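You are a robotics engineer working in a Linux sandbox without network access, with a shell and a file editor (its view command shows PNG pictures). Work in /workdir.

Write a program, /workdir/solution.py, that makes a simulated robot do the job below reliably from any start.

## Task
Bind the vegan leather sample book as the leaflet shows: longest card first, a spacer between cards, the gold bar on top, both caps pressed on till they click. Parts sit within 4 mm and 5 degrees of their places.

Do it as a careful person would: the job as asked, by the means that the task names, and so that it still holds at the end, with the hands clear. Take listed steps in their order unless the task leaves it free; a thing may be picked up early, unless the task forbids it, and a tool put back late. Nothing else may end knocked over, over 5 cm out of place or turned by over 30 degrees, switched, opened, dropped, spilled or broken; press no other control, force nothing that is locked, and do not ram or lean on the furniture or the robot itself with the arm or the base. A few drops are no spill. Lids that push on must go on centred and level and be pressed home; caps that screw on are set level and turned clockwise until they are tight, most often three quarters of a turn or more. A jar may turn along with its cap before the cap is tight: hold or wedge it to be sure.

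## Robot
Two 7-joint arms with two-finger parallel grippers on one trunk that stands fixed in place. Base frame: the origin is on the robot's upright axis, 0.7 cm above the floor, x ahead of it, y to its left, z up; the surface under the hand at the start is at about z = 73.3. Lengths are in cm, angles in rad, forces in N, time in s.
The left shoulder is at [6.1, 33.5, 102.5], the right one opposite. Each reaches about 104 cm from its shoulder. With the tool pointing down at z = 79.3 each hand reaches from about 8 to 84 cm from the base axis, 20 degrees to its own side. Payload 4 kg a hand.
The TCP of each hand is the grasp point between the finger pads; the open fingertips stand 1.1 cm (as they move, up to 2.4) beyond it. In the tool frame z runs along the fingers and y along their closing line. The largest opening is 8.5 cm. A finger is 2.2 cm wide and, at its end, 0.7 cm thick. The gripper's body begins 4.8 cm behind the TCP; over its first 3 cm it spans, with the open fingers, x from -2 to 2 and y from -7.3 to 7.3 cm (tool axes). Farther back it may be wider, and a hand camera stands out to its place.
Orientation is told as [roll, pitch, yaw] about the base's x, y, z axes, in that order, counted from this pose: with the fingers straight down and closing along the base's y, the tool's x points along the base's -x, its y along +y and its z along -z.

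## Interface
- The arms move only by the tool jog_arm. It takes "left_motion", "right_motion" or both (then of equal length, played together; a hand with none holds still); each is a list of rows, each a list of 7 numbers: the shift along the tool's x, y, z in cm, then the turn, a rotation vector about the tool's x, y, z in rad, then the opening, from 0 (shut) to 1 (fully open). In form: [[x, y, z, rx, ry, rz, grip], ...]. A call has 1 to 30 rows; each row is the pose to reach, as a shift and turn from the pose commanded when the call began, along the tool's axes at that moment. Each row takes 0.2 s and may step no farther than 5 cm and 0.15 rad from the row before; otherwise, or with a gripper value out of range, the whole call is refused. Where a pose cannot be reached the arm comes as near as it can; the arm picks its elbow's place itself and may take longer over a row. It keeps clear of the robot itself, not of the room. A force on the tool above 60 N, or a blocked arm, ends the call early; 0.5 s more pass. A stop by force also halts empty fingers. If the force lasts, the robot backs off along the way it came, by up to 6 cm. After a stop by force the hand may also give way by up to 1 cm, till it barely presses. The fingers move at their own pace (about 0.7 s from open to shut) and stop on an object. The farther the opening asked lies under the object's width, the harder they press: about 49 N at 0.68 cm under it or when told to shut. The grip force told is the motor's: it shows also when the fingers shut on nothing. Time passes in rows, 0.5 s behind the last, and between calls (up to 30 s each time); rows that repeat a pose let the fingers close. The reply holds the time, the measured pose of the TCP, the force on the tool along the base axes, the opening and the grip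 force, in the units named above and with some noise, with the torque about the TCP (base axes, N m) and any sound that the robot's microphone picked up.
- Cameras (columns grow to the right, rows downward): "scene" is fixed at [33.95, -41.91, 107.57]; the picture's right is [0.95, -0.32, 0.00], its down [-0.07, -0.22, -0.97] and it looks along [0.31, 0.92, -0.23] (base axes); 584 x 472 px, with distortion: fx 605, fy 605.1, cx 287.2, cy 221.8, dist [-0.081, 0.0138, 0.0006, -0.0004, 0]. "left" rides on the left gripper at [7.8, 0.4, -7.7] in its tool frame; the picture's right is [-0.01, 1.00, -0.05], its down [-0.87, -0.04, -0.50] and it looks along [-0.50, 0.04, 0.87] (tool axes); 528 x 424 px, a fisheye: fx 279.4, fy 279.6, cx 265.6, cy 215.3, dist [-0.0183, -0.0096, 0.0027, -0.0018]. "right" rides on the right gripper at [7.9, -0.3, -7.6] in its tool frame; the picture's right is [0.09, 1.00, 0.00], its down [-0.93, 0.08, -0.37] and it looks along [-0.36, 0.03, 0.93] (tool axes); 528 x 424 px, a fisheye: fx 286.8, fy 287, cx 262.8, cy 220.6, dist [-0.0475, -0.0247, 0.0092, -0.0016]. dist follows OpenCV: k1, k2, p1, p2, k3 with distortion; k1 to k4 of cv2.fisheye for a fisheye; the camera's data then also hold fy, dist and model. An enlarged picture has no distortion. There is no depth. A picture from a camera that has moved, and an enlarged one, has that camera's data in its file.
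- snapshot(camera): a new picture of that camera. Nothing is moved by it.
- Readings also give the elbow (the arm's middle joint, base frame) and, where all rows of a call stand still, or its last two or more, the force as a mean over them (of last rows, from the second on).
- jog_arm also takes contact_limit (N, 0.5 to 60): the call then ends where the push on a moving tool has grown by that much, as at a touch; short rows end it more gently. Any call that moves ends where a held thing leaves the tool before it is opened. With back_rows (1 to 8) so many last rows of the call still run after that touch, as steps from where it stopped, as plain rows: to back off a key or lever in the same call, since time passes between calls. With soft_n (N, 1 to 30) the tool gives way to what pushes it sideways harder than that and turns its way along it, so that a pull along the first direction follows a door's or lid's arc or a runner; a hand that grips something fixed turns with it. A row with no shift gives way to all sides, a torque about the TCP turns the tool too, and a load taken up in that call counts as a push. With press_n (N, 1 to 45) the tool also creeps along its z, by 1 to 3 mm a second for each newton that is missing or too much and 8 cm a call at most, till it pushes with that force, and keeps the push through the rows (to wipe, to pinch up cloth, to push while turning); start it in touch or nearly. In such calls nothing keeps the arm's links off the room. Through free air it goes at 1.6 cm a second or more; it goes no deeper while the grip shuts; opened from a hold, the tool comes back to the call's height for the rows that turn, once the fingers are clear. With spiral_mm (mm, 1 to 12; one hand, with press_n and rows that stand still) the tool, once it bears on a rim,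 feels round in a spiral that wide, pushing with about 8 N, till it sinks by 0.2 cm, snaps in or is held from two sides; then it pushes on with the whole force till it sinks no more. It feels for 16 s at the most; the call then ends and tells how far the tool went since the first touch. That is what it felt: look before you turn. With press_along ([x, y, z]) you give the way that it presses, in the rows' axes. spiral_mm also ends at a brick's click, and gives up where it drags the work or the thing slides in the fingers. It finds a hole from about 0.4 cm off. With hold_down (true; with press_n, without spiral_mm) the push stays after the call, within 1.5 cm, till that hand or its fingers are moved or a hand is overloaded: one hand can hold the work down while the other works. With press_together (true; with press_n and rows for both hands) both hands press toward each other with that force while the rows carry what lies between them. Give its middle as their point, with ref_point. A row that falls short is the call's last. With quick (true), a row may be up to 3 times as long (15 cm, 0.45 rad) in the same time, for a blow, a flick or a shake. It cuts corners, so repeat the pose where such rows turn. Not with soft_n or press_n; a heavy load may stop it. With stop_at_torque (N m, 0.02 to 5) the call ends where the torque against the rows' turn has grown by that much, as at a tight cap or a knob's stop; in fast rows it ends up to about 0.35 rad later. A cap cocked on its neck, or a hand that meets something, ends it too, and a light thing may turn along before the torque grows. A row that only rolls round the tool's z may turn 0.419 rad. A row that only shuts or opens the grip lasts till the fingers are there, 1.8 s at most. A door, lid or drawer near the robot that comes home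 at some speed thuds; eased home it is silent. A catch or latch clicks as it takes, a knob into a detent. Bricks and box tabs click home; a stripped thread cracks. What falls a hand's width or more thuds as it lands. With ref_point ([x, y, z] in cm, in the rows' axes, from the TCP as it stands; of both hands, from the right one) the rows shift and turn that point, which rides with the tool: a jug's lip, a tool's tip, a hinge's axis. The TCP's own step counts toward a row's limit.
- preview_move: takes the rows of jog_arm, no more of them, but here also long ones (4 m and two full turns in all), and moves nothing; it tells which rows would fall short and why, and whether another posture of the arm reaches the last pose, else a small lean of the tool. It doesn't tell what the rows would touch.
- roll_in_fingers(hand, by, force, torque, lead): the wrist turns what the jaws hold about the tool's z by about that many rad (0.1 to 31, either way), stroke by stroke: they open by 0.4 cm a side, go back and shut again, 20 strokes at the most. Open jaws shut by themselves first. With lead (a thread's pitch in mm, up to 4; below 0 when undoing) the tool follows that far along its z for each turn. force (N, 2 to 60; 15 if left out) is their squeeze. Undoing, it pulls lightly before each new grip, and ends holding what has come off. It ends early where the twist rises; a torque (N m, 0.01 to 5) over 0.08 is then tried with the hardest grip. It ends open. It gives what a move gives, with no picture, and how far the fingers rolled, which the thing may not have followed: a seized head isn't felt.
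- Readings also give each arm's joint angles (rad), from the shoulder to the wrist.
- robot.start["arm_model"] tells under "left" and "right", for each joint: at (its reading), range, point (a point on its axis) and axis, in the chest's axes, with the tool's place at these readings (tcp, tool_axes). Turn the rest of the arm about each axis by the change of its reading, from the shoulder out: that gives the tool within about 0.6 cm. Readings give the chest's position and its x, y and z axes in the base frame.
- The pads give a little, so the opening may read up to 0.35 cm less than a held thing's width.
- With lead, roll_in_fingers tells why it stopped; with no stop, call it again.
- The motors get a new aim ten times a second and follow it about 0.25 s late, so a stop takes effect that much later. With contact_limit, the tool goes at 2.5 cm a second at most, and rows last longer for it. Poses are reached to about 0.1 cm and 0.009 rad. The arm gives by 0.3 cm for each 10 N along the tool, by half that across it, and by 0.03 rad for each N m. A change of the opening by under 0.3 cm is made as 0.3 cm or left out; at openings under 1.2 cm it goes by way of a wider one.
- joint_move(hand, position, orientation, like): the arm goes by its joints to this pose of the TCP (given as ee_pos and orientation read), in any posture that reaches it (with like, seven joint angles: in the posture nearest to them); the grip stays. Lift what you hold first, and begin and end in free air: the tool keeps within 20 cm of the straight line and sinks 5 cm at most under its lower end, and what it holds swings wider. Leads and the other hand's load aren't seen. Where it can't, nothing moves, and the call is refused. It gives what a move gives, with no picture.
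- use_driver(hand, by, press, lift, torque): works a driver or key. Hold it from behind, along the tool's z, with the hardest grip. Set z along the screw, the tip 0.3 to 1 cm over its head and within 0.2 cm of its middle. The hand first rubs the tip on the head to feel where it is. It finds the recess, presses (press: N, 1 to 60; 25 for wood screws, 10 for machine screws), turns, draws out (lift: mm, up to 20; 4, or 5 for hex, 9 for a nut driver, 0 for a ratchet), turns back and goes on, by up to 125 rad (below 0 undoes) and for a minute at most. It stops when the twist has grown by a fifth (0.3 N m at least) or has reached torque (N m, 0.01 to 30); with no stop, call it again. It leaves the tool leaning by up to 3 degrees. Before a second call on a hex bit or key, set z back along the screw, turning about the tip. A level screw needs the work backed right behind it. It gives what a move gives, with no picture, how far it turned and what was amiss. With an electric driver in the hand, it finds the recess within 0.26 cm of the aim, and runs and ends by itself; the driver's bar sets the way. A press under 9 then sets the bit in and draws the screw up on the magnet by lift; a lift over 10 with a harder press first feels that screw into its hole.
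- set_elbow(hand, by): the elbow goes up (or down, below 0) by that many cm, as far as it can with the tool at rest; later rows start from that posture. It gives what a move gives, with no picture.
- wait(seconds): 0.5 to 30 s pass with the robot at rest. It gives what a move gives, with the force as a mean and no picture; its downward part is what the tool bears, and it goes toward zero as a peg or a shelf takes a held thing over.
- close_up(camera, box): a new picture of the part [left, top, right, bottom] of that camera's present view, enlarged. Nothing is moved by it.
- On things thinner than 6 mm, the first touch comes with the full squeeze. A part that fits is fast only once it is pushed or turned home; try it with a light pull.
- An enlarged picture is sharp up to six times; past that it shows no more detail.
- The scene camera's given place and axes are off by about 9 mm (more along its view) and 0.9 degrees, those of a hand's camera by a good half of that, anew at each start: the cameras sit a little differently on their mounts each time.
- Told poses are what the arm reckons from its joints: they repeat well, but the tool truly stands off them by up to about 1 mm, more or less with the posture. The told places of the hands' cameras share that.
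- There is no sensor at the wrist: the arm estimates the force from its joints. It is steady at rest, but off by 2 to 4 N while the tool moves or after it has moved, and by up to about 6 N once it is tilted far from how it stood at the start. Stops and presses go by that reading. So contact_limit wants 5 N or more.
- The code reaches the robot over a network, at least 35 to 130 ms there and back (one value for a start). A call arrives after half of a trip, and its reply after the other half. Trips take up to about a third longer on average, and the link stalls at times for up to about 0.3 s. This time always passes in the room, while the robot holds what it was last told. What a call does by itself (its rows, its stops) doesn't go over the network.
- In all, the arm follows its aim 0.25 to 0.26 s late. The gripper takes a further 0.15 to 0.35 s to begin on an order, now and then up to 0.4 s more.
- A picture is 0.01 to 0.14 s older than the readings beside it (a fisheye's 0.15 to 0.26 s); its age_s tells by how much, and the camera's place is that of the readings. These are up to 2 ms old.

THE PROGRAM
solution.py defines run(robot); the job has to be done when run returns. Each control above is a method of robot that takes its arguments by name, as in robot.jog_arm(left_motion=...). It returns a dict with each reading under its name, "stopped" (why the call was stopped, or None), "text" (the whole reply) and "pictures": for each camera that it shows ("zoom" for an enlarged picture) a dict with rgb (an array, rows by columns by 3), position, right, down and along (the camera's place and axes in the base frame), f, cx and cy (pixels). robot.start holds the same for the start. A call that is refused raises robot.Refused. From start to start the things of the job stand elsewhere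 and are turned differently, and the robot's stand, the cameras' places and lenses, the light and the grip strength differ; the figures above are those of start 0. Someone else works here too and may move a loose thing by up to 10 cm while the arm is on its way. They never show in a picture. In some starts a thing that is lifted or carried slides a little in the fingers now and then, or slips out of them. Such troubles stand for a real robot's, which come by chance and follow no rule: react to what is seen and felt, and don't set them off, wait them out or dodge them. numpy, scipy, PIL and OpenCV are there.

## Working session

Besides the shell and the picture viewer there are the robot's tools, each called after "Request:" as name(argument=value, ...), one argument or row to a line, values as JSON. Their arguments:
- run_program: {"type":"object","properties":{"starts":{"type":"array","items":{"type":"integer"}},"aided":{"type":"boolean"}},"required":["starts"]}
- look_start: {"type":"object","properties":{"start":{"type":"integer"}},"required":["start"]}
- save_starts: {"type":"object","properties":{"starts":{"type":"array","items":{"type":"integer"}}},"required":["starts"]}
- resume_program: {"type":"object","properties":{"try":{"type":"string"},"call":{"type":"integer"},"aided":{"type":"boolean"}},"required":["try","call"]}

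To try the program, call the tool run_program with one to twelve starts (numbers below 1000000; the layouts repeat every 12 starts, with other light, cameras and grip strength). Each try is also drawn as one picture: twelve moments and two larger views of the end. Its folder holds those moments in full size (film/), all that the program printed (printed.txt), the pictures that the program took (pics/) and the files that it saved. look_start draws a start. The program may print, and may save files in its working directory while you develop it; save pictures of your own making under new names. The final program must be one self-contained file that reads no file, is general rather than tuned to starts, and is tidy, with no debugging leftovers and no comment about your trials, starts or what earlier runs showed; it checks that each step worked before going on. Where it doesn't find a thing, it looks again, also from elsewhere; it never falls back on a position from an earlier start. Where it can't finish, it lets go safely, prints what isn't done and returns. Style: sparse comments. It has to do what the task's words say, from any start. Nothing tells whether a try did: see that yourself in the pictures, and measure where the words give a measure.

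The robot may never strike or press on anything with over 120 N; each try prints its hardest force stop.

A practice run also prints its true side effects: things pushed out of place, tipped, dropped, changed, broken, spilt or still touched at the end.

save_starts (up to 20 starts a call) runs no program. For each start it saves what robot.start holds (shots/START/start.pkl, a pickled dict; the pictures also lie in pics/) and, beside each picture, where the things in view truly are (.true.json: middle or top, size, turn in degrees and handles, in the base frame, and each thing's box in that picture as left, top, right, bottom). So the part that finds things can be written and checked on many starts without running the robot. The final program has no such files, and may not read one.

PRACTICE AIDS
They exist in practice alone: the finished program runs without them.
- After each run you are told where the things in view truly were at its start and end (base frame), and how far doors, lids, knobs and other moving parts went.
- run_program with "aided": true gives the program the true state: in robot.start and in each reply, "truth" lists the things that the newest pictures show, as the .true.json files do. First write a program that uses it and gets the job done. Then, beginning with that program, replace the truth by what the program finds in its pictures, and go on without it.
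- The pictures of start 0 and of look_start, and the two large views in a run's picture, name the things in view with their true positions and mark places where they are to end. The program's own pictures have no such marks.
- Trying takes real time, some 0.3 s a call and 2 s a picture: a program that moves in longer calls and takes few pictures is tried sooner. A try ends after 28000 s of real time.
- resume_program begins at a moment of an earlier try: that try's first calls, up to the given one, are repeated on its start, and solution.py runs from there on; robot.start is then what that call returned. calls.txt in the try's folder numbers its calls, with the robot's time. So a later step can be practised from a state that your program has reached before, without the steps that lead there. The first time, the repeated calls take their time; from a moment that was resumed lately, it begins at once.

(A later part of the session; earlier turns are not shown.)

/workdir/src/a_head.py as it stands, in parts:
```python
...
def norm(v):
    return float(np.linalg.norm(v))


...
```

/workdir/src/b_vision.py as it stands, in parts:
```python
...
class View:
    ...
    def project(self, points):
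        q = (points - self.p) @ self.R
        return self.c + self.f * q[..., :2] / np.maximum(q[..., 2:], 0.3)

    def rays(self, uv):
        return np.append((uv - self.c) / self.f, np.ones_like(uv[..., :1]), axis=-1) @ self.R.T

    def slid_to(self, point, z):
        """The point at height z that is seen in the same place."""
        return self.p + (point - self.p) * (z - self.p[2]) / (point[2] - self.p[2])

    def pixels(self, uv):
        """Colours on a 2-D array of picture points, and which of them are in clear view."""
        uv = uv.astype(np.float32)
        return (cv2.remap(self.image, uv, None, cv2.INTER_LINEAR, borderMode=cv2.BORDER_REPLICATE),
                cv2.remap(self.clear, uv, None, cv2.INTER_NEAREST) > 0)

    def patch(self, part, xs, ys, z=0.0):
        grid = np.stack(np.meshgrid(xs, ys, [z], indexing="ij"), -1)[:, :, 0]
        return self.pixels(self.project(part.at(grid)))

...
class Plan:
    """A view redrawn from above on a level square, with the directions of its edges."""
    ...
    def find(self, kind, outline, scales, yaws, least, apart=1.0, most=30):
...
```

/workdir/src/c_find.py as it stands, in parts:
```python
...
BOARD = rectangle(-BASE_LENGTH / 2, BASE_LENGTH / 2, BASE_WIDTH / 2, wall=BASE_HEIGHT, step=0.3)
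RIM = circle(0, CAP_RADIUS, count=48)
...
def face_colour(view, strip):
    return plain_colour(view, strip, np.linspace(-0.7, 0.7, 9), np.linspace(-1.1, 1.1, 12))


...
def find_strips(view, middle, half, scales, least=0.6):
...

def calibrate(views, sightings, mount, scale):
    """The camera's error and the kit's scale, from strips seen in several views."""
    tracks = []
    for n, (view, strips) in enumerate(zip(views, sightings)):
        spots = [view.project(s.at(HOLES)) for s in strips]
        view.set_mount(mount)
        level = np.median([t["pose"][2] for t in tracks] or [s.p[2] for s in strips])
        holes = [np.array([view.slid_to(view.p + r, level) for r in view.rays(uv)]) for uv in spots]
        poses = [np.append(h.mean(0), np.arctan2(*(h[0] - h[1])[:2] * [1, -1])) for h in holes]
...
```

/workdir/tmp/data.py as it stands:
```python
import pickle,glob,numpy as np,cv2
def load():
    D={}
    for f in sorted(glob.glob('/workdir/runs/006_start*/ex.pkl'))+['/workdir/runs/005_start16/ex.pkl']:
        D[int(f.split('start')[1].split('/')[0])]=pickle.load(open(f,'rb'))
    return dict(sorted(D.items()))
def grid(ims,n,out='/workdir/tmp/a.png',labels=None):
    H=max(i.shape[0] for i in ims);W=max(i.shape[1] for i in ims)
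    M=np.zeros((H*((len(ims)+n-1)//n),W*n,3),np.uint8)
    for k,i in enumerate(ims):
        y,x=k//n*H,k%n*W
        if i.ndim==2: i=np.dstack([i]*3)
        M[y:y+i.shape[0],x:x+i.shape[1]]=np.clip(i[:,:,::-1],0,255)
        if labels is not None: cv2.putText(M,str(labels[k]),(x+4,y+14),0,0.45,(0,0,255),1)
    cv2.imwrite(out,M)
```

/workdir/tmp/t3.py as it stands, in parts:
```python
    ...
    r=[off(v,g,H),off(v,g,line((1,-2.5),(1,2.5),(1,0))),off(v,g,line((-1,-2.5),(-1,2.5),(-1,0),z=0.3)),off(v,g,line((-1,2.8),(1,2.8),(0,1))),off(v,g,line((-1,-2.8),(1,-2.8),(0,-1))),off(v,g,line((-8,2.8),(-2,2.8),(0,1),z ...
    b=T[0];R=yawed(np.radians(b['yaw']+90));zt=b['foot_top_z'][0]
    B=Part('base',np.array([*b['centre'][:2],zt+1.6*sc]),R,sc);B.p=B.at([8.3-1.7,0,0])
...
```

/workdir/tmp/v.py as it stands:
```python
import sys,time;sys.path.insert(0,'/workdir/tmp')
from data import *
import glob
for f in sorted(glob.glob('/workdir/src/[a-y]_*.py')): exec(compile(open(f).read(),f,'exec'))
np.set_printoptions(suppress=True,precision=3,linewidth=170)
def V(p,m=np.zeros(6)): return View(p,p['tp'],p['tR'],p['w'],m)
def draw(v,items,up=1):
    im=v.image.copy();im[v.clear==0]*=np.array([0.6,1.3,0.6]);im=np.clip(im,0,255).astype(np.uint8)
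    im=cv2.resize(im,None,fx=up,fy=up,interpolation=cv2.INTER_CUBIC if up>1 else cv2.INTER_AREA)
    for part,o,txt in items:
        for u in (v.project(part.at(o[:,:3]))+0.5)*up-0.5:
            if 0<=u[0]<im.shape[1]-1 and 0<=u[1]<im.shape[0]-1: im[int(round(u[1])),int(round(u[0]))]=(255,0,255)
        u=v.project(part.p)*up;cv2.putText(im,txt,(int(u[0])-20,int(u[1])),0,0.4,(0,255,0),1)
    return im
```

View /workdir/tmp/a.png

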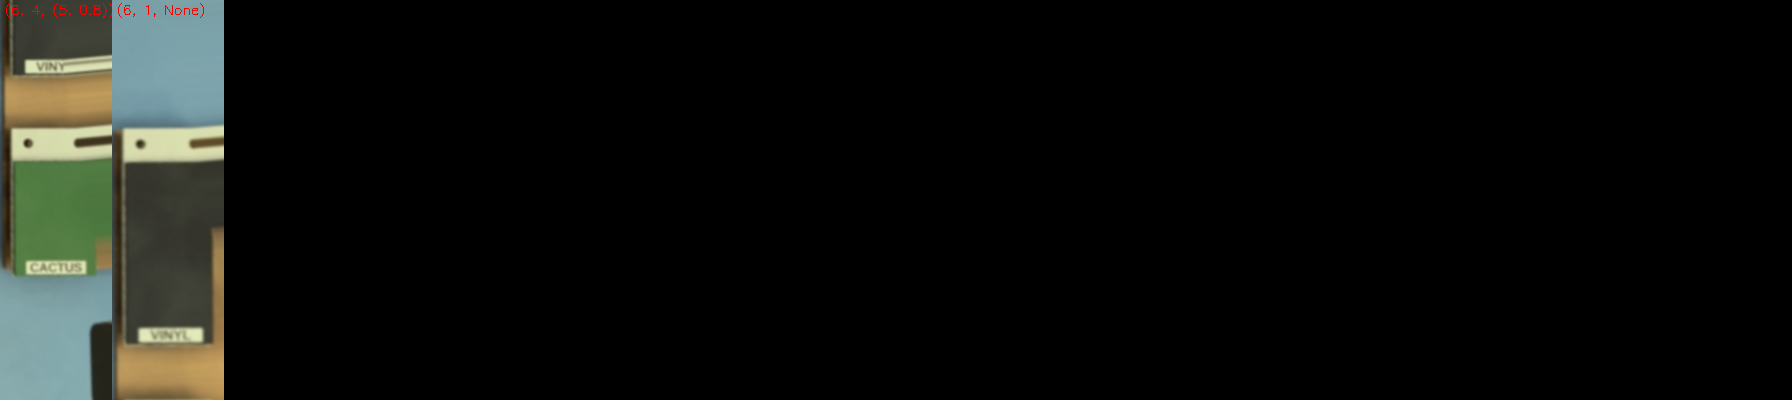

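```bash
cd /workdir; python3 - <<'E'
s=open('src/c_find.py').read()
b=s.index('def calibrate')
s=s[:b]+'''def hue(colour):
    """Red and blue against green, in logarithms: a colour apart from its brightness."""
    c = np.log(np.asarray(colour, float) + 8)
    return c[..., [0, 2]] - c[..., [1]]


def commonest_hue(colours):
    hues = hue(colours)
    counts, us, vs = np.histogram2d(*hues.T, bins=np.arange(-1.2, 1.21, 0.04))
    i, j = np.unravel_index(cv2.GaussianBlur(counts, (0, 0), 1).argmax(), counts.shape)
    return np.array([us[i], vs[j]]) + 0.02


def colours_along(view, part, outline, outward):
    points = outline[:, :3] + outward * outline[:, [3, 4, 5]] * [1, 1, 0]
    colours, clear = view.pixels(view.project(part.at(points))[None])
    return colours[clear]


def find_boards(view, middle, half, scale, white, table_hue):
    """Dark wooden boards of the base's size that lie on the table."""
    boards = []
    for board in Plan(view, middle, half, 3).find("base", BOARD, [scale], np.radians(np.arange(0, 180, 2)), 0.3, 3, 8):
        board = fit([view], board, BOARD, reaches=(0.6, 0.4, 0.25, 0.2))
        inside, outside = colours_along(view, board, BOARD, -0.4), colours_along(view, board, BOARD, 1.1)
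        if min(len(inside), len(outside)) < 0.6 * len(BOARD):
            continue
        tint = hue(inside) - hue(white)
        wood = np.mean((tint[:, 0] - tint[:, 1] > -0.08) & (tint[:, 0] > 0) & (inside.mean(1) < 0.68 * white.mean()))
        table = np.mean(np.linalg.norm(hue(outside) - table_hue, axis=1) < 0.2)
        board.dbg=(board.quality,wood,table)
        if wood > 0.55 and table > 0.5 and board.quality > 0.4:
            boards.append(replace(board, quality=board.quality * wood * table * len(inside) / len(BOARD)))
            boards[-1].dbg=board.dbg
    return boards


def find_caps(view, middle, half, scale, white, least=0.5):
    """Upright caps: a round rim about a dome that shines without a colour of its own."""
    caps = []
    res = float(np.clip(0.6 * view.f / norm(view.p - middle), 8, 14))
    for cap in Plan(view, middle, half, res).find("cap", RIM, scale * np.array([0.95, 1, 1.06]), [0], 0.35, 0.7, 12):
        first=cap.quality
        cap = fit([view], cap, RIM, grow=0.05, reaches=(0.15, 0.08, 0.05))
        dome = np.vstack([colours_along(view, cap, RIM, -d) for d in (0.15, 0.3, 0.45, 0.6, 0.7)])
        centre = colours_along(view, cap, RIM, -0.62)
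        if cap.quality < least or len(centre) < 24:
            continue
        tint = np.median(hue(dome), axis=0) - hue(white)
        dim, bright = np.percentile(dome.mean(1), [5, 97]) / white.mean()
        cap.dbg=(first,cap.quality,*tint,dim,bright,centre.mean()/white.mean(),cap.scale/scale)
        if norm(tint) < 0.25 and bright > 0.7:
            caps.append(cap)
    return caps


'''+s[b:]
open('src/c_find.py','w').write(s)
E
cat > tmp/t5.py <<'E'
from v import *
D=load();CAL=pickle.load(open('cal.pkl','rb'));ims=[];lb=[];A=[]
for s,P in D.items():
    m,ts,sc=CAL[s];T=P[0]['truth'];zt=T[0]['foot_top_z'][0]
    vs=[V(p,m) for p in P if p['tag'] in('survey',)]
    mid=lambda v,z:v.slid_to(v.p+v.rays(np.array([264.,264])),z)
    cols=sorted([face_colour(v,f) for v in vs for f in find_strips(v,mid(v,zt+2),24,[sc])],key=lambda c:-c[2])
    white=np.median(cols[:7],0)
    th=commonest_hue(np.vstack([v.image[::4,::4][v.clear[::4,::4]>0] for v in vs[::2]]))
    out=[]
    for v in vs:
        for b in find_boards(v,mid(v,zt+1.6*sc),26,sc,white,th): out.append((round(norm((b.p-T[0]['centre'])[:2]),1),np.round(b.dbg,2).tolist()))
        for c in find_caps(v,mid(v,zt+1.2*sc),24,sc,white): ims.append(v.patch(c,np.arange(2,-2,-1/20),np.arange(2,-2,-1/20))[0]);lb.append(len(lb));A.append([s,*c.p[:2],*c.dbg])
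    print(s,white.round(),th-hue(white),out)
grid(ims,20,labels=lb);np.save('caps.npy',A)
E
cd tmp; python3 t5.py
```

```text
0 [246. 220. 218.] [-0.206  0.189] [(35.9, [0.47, 0.71, 0.68]), (35.8, [0.49, 0.69, 0.6]), (32.9, [0.58, 0.56, 0.72]), (0.0, [0.78, 0.99, 0.99]), (2.9, [0.58, 0.77, 0.65]), (35.3, [0.78, 0.82, 0.53]), (0.1, [0.96, 1.0, 0.99]), (2.8, [0.76, 0.77, 0.66]), (2.8, [0.65, 0.73, 0.85])]
1 [208. 198. 167.] [-0.187  0.227] [(28.0, [0.7, 0.8, 0.66]), (28.6, [0.92, 0.99, 0.63]), (26.0, [0.58, 0.68, 0.5]), (0.2, [0.79, 0.99, 1.0]), (24.4, [0.44, 0.7, 0.54]), (4.3, [0.42, 0.68, 0.68]), (2.4, [0.62, 0.75, 0.85]), (25.5, [0.45, 0.58, 0.69]), (0.2, [1.0, 0.99, 0.99]), (4.4, [0.66, 0.76, 0.65]), (6.2, [0.46, 0.56, 0.8])]
2 [206. 208. 177.] [-0.172  0.333] [(29.6, [0.71, 0.69, 0.68]), (0.2, [0.97, 1.0, 1.0]), (0.1, [1.0, 0.99, 1.0]), (21.6, [0.85, 0.87, 0.62]), (4.2, [0.61, 0.68, 0.69]), (3.2, [0.63, 0.72, 0.83])]
3 [187. 174. 161.] [-0.21   0.295] [(32.7, [0.7, 0.75, 0.68]), (30.0, [0.49, 0.88, 0.51]), (0.1, [1.0, 1.0, 0.99]), (3.3, [0.65, 0.68, 0.68]), (3.3, [0.61, 0.7, 0.67]), (0.1, [0.76, 1.0, 1.0]), (3.4, [0.49, 0.68, 0.71]), (2.7, [0.56, 1.0, 0.76]), (0.2, [0.79, 0.99, 1.0]), (3.3, [0.59, 0.71, 0.69]), (15.9, [0.49, 0.61, 0.52])]
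5 [229. 218. 186.] [-0.187  0.174] [(30.2, [0.66, 0.66, 0.7]), (33.1, [0.57, 0.56, 0.72]), (0.2, [0.85, 0.99, 1.0]), (21.0, [0.41, 0.63, 0.77]), (3.1, [0.49, 0.76, 0.7]), (4.9, [0.58, 0.66, 0.69]), (22.7, [0.73, 0.55, 0.54])]
6 [204. 206. 161.] [-0.21   0.253] [(27.7, [0.72, 0.79, 0.52]), (28.5, [0.88, 1.0, 0.62]), (22.0, [0.44, 0.55, 0.77]), (0.0, [0.97, 0.99, 1.0]), (0.1, [0.99, 0.99, 0.98]), (5.0, [0.55, 0.63, 0.79])]
7 [255. 238. 225.] [-0.166  0.192] [(33.2, [0.73, 0.71, 0.68]), (0.1, [0.87, 0.99, 1.0]), (19.3, [0.45, 0.66, 0.51]), (51.7, [0.93, 0.58, 1.0])]
8 [204. 194. 168.] [-0.232  0.238] [(28.1, [0.67, 0.61, 0.68]), (0.7, [0.92, 0.78, 1.0]), (3.5, [0.63, 0.7, 0.82]), (0.0, [0.98, 1.0, 1.0]), (3.1, [0.59, 0.76, 0.57]), (3.6, [0.54, 0.74, 0.6]), (0.0, [0.97, 1.0, 1.0]), (3.4, [0.6, 0.72, 0.7]), (3.4, [0.6, 0.7, 0.7])]
9 [254. 229. 182.] [-0.201  0.2  ] [(25.3, [0.68, 0.82, 0.66]), (0.2, [0.97, 0.98, 1.0]), (2.6, [0.63, 0.73, 0.85]), (0.1, [0.64, 0.99, 1.0]), (2.6, [0.5, 0.97, 0.8]), (17.7, [0.47, 0.65, 0.52]), (0.0, [0.86, 0.99, 1.0])]
10 [206. 202. 162.] [-0.159  0.15 ] [(0.1, [1.0, 1.0, 1.0]), (21.4, [0.53, 0.74, 0.7]), (3.6, [0.61, 0.71, 1.0]), (24.0, [0.44, 0.69, 0.71]), (0.1, [0.94, 1.0, 1.0]), (5.0, [0.66, 0.66, 0.7]), (3.1, [0.63, 0.72, 0.82]), (0.1, [1.0, 1.0, 1.0]), (2.9, [0.81, 1.0, 0.76]), (3.0, [0.59, 0.73, 1.0]), (0.1, [0.96, 0.99, 1.0]), (4.9, [0.69, 0.66, 0.7]), (17.6, [0.6, 0.67, 0.51])]
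11 [196. 177. 159.] [-0.242  0.201] [(32.0, [0.82, 0.82, 0.66]), (0.2, [0.98, 1.0, 1.0]), (0.1, [0.9, 0.99, 1.0]), (4.1, [0.63, 0.66, 0.68])]
16 [186. 186. 164.] [-0.256  0.183] [(0.2, [0.99, 1.0, 0.98]), (19.8, [0.69, 0.62, 0.58]), (3.3, [0.59, 0.73, 0.85]), (3.2, [0.76, 0.78, 0.77]), (7.4, [0.48, 0.59, 0.68]), (25.5, [0.51, 0.63, 0.61])]
```

View /workdir/tmp/a.png

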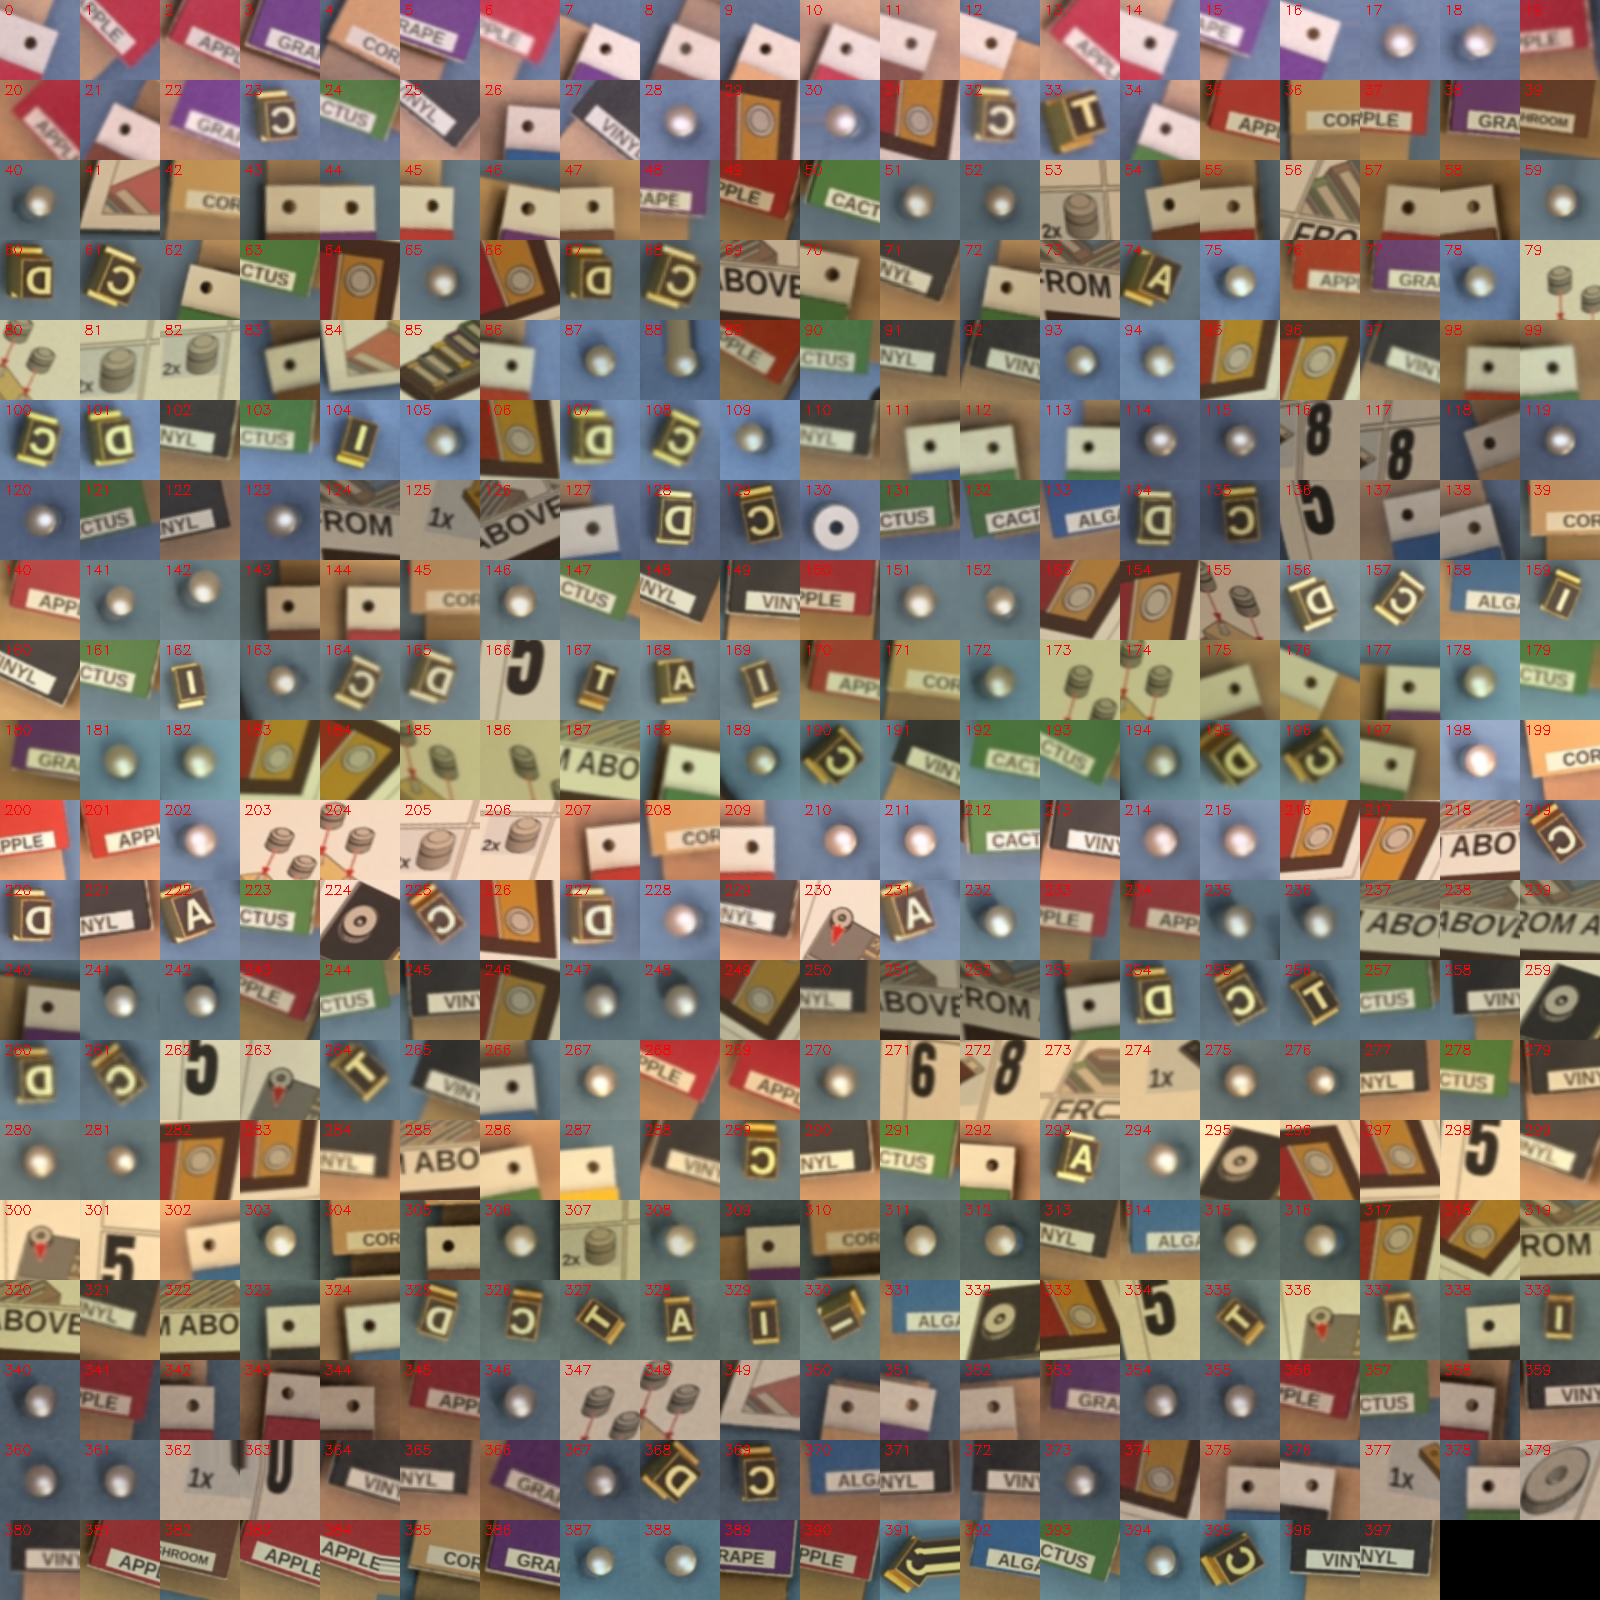

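```bash
cd /workdir && ls && cat src/a_head.py src/b_vision.py
```

```text
lib0.py
pics
runs
shots
solution.py
src
start0
tmp
"""Binds the vegan leather sample book with the left hand and its camera.

The hand leans forward, so that it reaches the posts and its camera looks down on the work.
A part's frame has x toward the bound end of the book, y along the pair of holes and z up.
"""
from dataclasses import dataclass, replace

import cv2
import numpy as np
from scipy import fft
from scipy.optimize import least_squares
from scipy.spatial.transform import Rotation

# Proportions of the kit in cm; their common scale is measured.
WIDTH, STRIP, PITCH, HOLE = 5.6, 2.0, 3.4, 0.32
THICK = {"card": 0.25, "spacer": 0.3, "bar": 0.7, "cap": 1.2}
LEATHER, LEATHER_START, LABEL = 0.25, -1.2, (0.2, 1.08, 2.03)
LENGTHS = 15.2 - 1.3 * np.arange(8)
BASE_LENGTH, BASE_WIDTH, BASE_HEIGHT, POST_INSET = 16.6, 7.2, 1.6, 1.8
POST_HEIGHT, POST_TIP = 5.8, 0.15
CAP_RADIUS, CAP_DOME = 0.75, 0.3

UP = np.array([0.0, 0.0, 1.0])
FINGERS_DOWN = np.diag([-1.0, 1.0, -1.0])


class Trouble(Exception):
    """A step did not work."""


def turn(vector):
    return Rotation.from_rotvec(vector).as_matrix()


def yawed(angle):
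    return turn(UP * angle)


def wrap(angle):
    return (angle + np.pi) % (2 * np.pi) - np.pi


def norm(v):
    return float(np.linalg.norm(v))


def finger_reach(opening):
    """How far the fingertips stand beyond the TCP at this opening."""
    return np.sqrt(5.75 ** 2 - (opening / 2 - 0.56) ** 2) - 3.3


# ---------------------------------------------------------------- pictures

class View:
    """An enlarged picture of the hand camera. mount is the camera's error: turn, then shift."""

    def __init__(self, picture, tool_p, tool_R, opening, mount):
        self.image = cv2.GaussianBlur(picture["rgb"].astype(np.float32), (0, 0), 0.7)
        self.told_p = np.array(picture["position"], float)
        self.told_R = np.column_stack([picture[k] for k in ("right", "down", "along")])
        self.f = picture["f"]
        self.c = np.array([picture["cx"], picture["cy"]])
        self.tool_p, self.tool_R, self.opening = tool_p, tool_R, opening
        self.set_mount(mount)

    def set_mount(self, mount):
        self.R = self.told_R @ turn(mount[:3])
        self.p = self.told_p + self.told_R @ mount[3:]
        self.clear = np.zeros(self.image.shape[:2], np.uint8)
        self.clear[2:-2, 2:-2] = 1
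        w, z = self.opening / 2, finger_reach(self.opening)
        pad = [(0.95, w, z), (0.95, w + 0.7, z), (1.1, w, z - 0.4), (1.1, w + 0.7, z - 0.4),
               (0.8, w + 1.3, z - 1.0), (1.1, w, z - 4.0), (1.1, w + 1.5, z - 4.0)]
        links = [(2, w + 0.1, z - 3.9), (2, w + 3.2, z - 4.5), (2, 0.5, -7.5), (2, 7, -7.5)]
        body = [(1.6, 0, -7.0), (1.6, 3.5, -7.0), (3.8, 0, -8.5), (3.8, 3.5, -8.5)]
        for solid in (pad, links, body):
            for side in (-1, 1):
                corners = np.array([(sx * x, side * y, z) for x, y, z in solid for sx in (-1, 1)])
                uv = np.clip(self.project(self.tool_p + corners @ self.tool_R.T), -2e4, 2e4)
                cv2.fillConvexPoly(self.clear, cv2.convexHull(uv.astype(np.int32)), 0)

    def project(self, points):
        q = (points - self.p) @ self.R
        return self.c + self.f * q[..., :2] / np.maximum(q[..., 2:], 0.3)

    def rays(self, uv):
        return np.append((uv - self.c) / self.f, np.ones_like(uv[..., :1]), axis=-1) @ self.R.T

    def slid_to(self, point, z):
        """The point at height z that is seen in the same place."""
        return self.p + (point - self.p) * (z - self.p[2]) / (point[2] - self.p[2])

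    def pixels(self, uv):
        """Colours on a 2-D array of picture points, and which of them are in clear view."""
        uv = uv.astype(np.float32)
        return (cv2.remap(self.image, uv, None, cv2.INTER_LINEAR, borderMode=cv2.BORDER_REPLICATE),
                cv2.remap(self.clear, uv, None, cv2.INTER_NEAREST) > 0)

    def patch(self, part, xs, ys, z=0.0):
        grid = np.stack(np.meshgrid(xs, ys, [z], indexing="ij"), -1)[:, :, 0]
        return self.pixels(self.project(part.at(grid)))

    def colour(self, part, xs, ys, z=0.0):
        colours, clear = self.patch(part, xs, ys, z)
        return np.median(colours[clear] if clear.any() else colours.reshape(-1, 3), axis=0)


class Plan:
    """A view redrawn from above on a level square, with the directions of its edges."""

    def __init__(self, view, middle, half, res):
        self.res, self.size = res, int(2 * half * res) + 1
        self.corner = np.array(middle, float) - [half, half, 0]
        steps = np.arange(self.size) / res
        grid = self.corner + np.stack(np.meshgrid(steps, steps, [0.0], indexing="ij"), -1)[:, :, 0]
        shrink = view.f / norm(view.p - middle) / res
        image = cv2.GaussianBlur(view.image, (0, 0), 0.45 * shrink) if shrink > 1.2 else view.image
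        uv = view.project(grid).astype(np.float32)
        self.image = cv2.remap(image, uv, None, cv2.INTER_LINEAR, borderMode=cv2.BORDER_REPLICATE)
        self.clear = cv2.remap(view.clear, uv, None, cv2.INTER_NEAREST) > 0
        soft = np.log(cv2.GaussianBlur(self.image, (0, 0), 0.6) + 40)
        slope = (cv2.Scharr(soft, -1, 0, 1) + 1j * cv2.Scharr(soft, -1, 1, 0)) / 32
        edges = (slope ** 2).sum(2) / ((abs(slope) ** 2).sum(2) + 0.03 ** 2) * self.clear
        self.edges = edges.astype(np.complex64)

    def match(self, outline, scales, yaws):
        """For each place: the best agreement with the outline, and its scale and yaw."""
        margin = int(np.hypot(*outline[:, :2].T).max() * max(scales) * self.res) + 2
        n = fft.next_fast_len(self.size + margin)
        spectrum = fft.fft2(self.edges, (n, n))
        best = np.full((3, self.size, self.size), -1.0, np.float32)
        for scale in scales:
            for yaw in yaws:
                spots = (outline[:, 0] + 1j * outline[:, 1]) * np.exp(1j * yaw) * scale * self.res
                normals = (outline[:, 3] + 1j * outline[:, 4]) * np.exp(1j * yaw)
                kernel = np.zeros((n, n), np.complex64)
                cells = np.rint(spots.real).astype(int) % n, np.rint(spots.imag).astype(int) % n
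                np.add.at(kernel, cells, normals ** 2 / len(outline))
                score = fft.ifft2(spectrum * fft.fft2(kernel).conj()).real[:self.size, :self.size]
                better = score > best[0]
                best[0][better], best[1][better], best[2][better] = score[better], scale, yaw
        return best

    def find(self, kind, outline, scales, yaws, least, apart=1.0, most=30):
        score, scale, yaw = self.match(outline, scales, yaws)
        found = []
        while len(found) < most and score.max() > least:
            i, j = np.unravel_index(score.argmax(), score.shape)
            p = self.corner + np.array([i, j, 0]) / self.res
            found.append(Part(kind, p, yawed(yaw[i, j]), float(scale[i, j]), float(score[i, j])))
            cv2.circle(score, (int(j), int(i)), int(apart * self.res), -1, -1)
        return found


# ---------------------------------------------------------------- shapes

@dataclass(eq=False)
class Part:
    kind: str
    p: np.ndarray
    R: np.ndarray
    scale: float
    quality: float = 0.0
    rank: int = -1

    def at(self, local):
        return self.p + self.scale * np.asarray(local, float) @ self.R.T

    @property
    def yaw(self):
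        return float(np.arctan2(-self.R[0, 1], self.R[1, 1]))

    def reversed(self):
        return replace(self, R=self.R @ yawed(np.pi))


# An outline has one row for each edge point: x, y, z, its normal's x and y, and the wall's height.
def line(a, b, normal, z=0.0, wall=0.0, step=0.2):
    count = max(2, int(norm(np.subtract(b, a)) / step))
    points = np.linspace(a, b, count + 2)[1:-1]
    return np.hstack([points, np.tile([z, *normal, wall], (count, 1))])


def rectangle(x0, x1, half, **style):
    return np.vstack([line((x0, -half), (x0, half), (-1, 0), **style),
                      line((x1, -half), (x1, half), (1, 0), **style),
                      line((x0, -half), (x1, -half), (0, -1), **style),
                      line((x0, half), (x1, half), (0, 1), **style)])


def circle(y, radius, sign=1, wall=0.0, count=24):
    a = np.arange(count) * 2 * np.pi / count
    c, s = np.cos(a), np.sin(a)
    return np.column_stack([radius * c, y + radius * s, 0 * a, sign * c, sign * s, 0 * a + wall])


def strip_outline(wall):
    holes = [circle(y, HOLE, -1, wall) for y in (-PITCH / 2, PITCH / 2)]
    return np.vstack([rectangle(-STRIP / 2, STRIP / 2, WIDTH / 2, wall=wall), *holes])


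def edge_hits(view, part, outline, reach):
    """Seeks the edge across each outline point, up to reach cm away."""
    top = part.at(outline[:, :3])
    normal = outline[:, 3:5] @ part.R.T[:2]
    uv = view.project(top)
    along = view.project(top + 0.05 * np.cross(part.R[:, 2], normal)) - uv
    along /= np.linalg.norm(along, axis=1, keepdims=True) + 1e-9
    across = along[:, ::-1] * [1, -1]
    gain = ((view.project(top + 0.05 * normal) - uv) * across).sum(1) / 0.05
    across *= np.sign(gain)[:, None]

    # Where a wall shows, the edge found may be its top or its foot.
    local = outline[:, :3].copy()
    local[:, 2] -= outline[:, 5] / 2 * (((view.p - top) * normal).sum(1) > 0)
    middle = view.project(part.at(local))
    doubt = abs(((middle - uv) * across).sum(1))

    px = float(np.median(abs(gain)))
    width = max(reach * px, 1.5) + doubt
    span = min(np.ceil(width.max()) + 2, 60)
    t = np.arange(-span, span + 0.1, 0.5)
    comb = middle[:, None] + t[None, :, None] * across[:, None]
    samples = [view.pixels(comb + k * along[:, None]) for k in (-1, 0, 1)]
    profile = sum(colours for colours, _ in samples) / 3
    slope = np.linalg.norm(profile[:, 2:] - profile[:, :-2], axis=2)
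    t = t[1:-1]
    peak = np.zeros(slope.shape, bool)
    peak[:, 1:-1] = (slope[:, 1:-1] >= slope[:, 2:]) & (slope[:, 1:-1] > slope[:, :-2])
    near = abs(t) / width[:, None]
    merit = peak * (near <= 1) * np.sqrt(slope) * (1 - 0.5 * near ** 2)
    rows, k = np.arange(len(top)), np.clip(merit.argmax(1), 1, len(t) - 2)
    a, b, c = slope[rows, k - 1], slope[rows, k], slope[rows, k + 1]
    offset = t[k] + 0.25 * np.clip((c - a) / (2 * b - a - c + 1e-6), -1, 1)
    seen = (samples[1][1][:, 1:-1] | (abs(t) > 2)).all(1)
    strength = np.clip((b - 2.5) / 5, 0, 1) * (merit[rows, k] > 0) * seen
    return dict(local=local, across=across, hit=middle + offset[:, None] * across, seen=seen,
                strength=strength, sigma=np.hypot(0.35 + 0.004 * px, 0.7 * doubt))


def fit(views, part, outline, rise=0.0, tilt=0.0, grow=0.0, reaches=(0.3, 0.15, 0.08, 0.05)):
    """Moves the part till its outline lies on the edges; rise, tilt and grow are its leeway."""
    leeway = np.array([5, 5, rise, tilt, tilt, 1, grow, 0.15]) + 1e-6
    x = np.zeros(8)

    def moved(x):
        return replace(part, p=part.p + x[:3], R=turn(x[3:6]) @ part.R, scale=part.scale + x[6])

    def misses(x):
        trial = moved(x)
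        return np.concatenate([
            (((view.project(trial.at(h["local"])) - h["hit"]) * h["across"]).sum(1) + x[7])
            / h["sigma"] for view, h in zip(views, hits)])

    for reach in reaches:
        hits = [edge_hits(view, moved(x), outline, reach) for view in views]
        strength = np.concatenate([h["strength"] for h in hits])
        for slack in (1 + 20 * reach, 1 + 8 * reach, 1 + 3 * reach):
            r = misses(x)
            J = np.column_stack([(misses(x + 1e-4 * e) - r) / 1e-4 for e in np.eye(8)])
            w = 0.1 * strength / (1 + (r / slack) ** 2)
            x -= np.linalg.solve(J.T * w @ J + np.diag(leeway ** -2), J.T @ (w * r) + x / leeway ** 2)
    seen = sum(h["seen"].sum() for h in hits)
    agreed = ((abs(misses(x)) < 2.2) & (strength > 0.2)).sum()
    return replace(moved(x), quality=agreed / max(seen, 0.6 * len(outline)))
```

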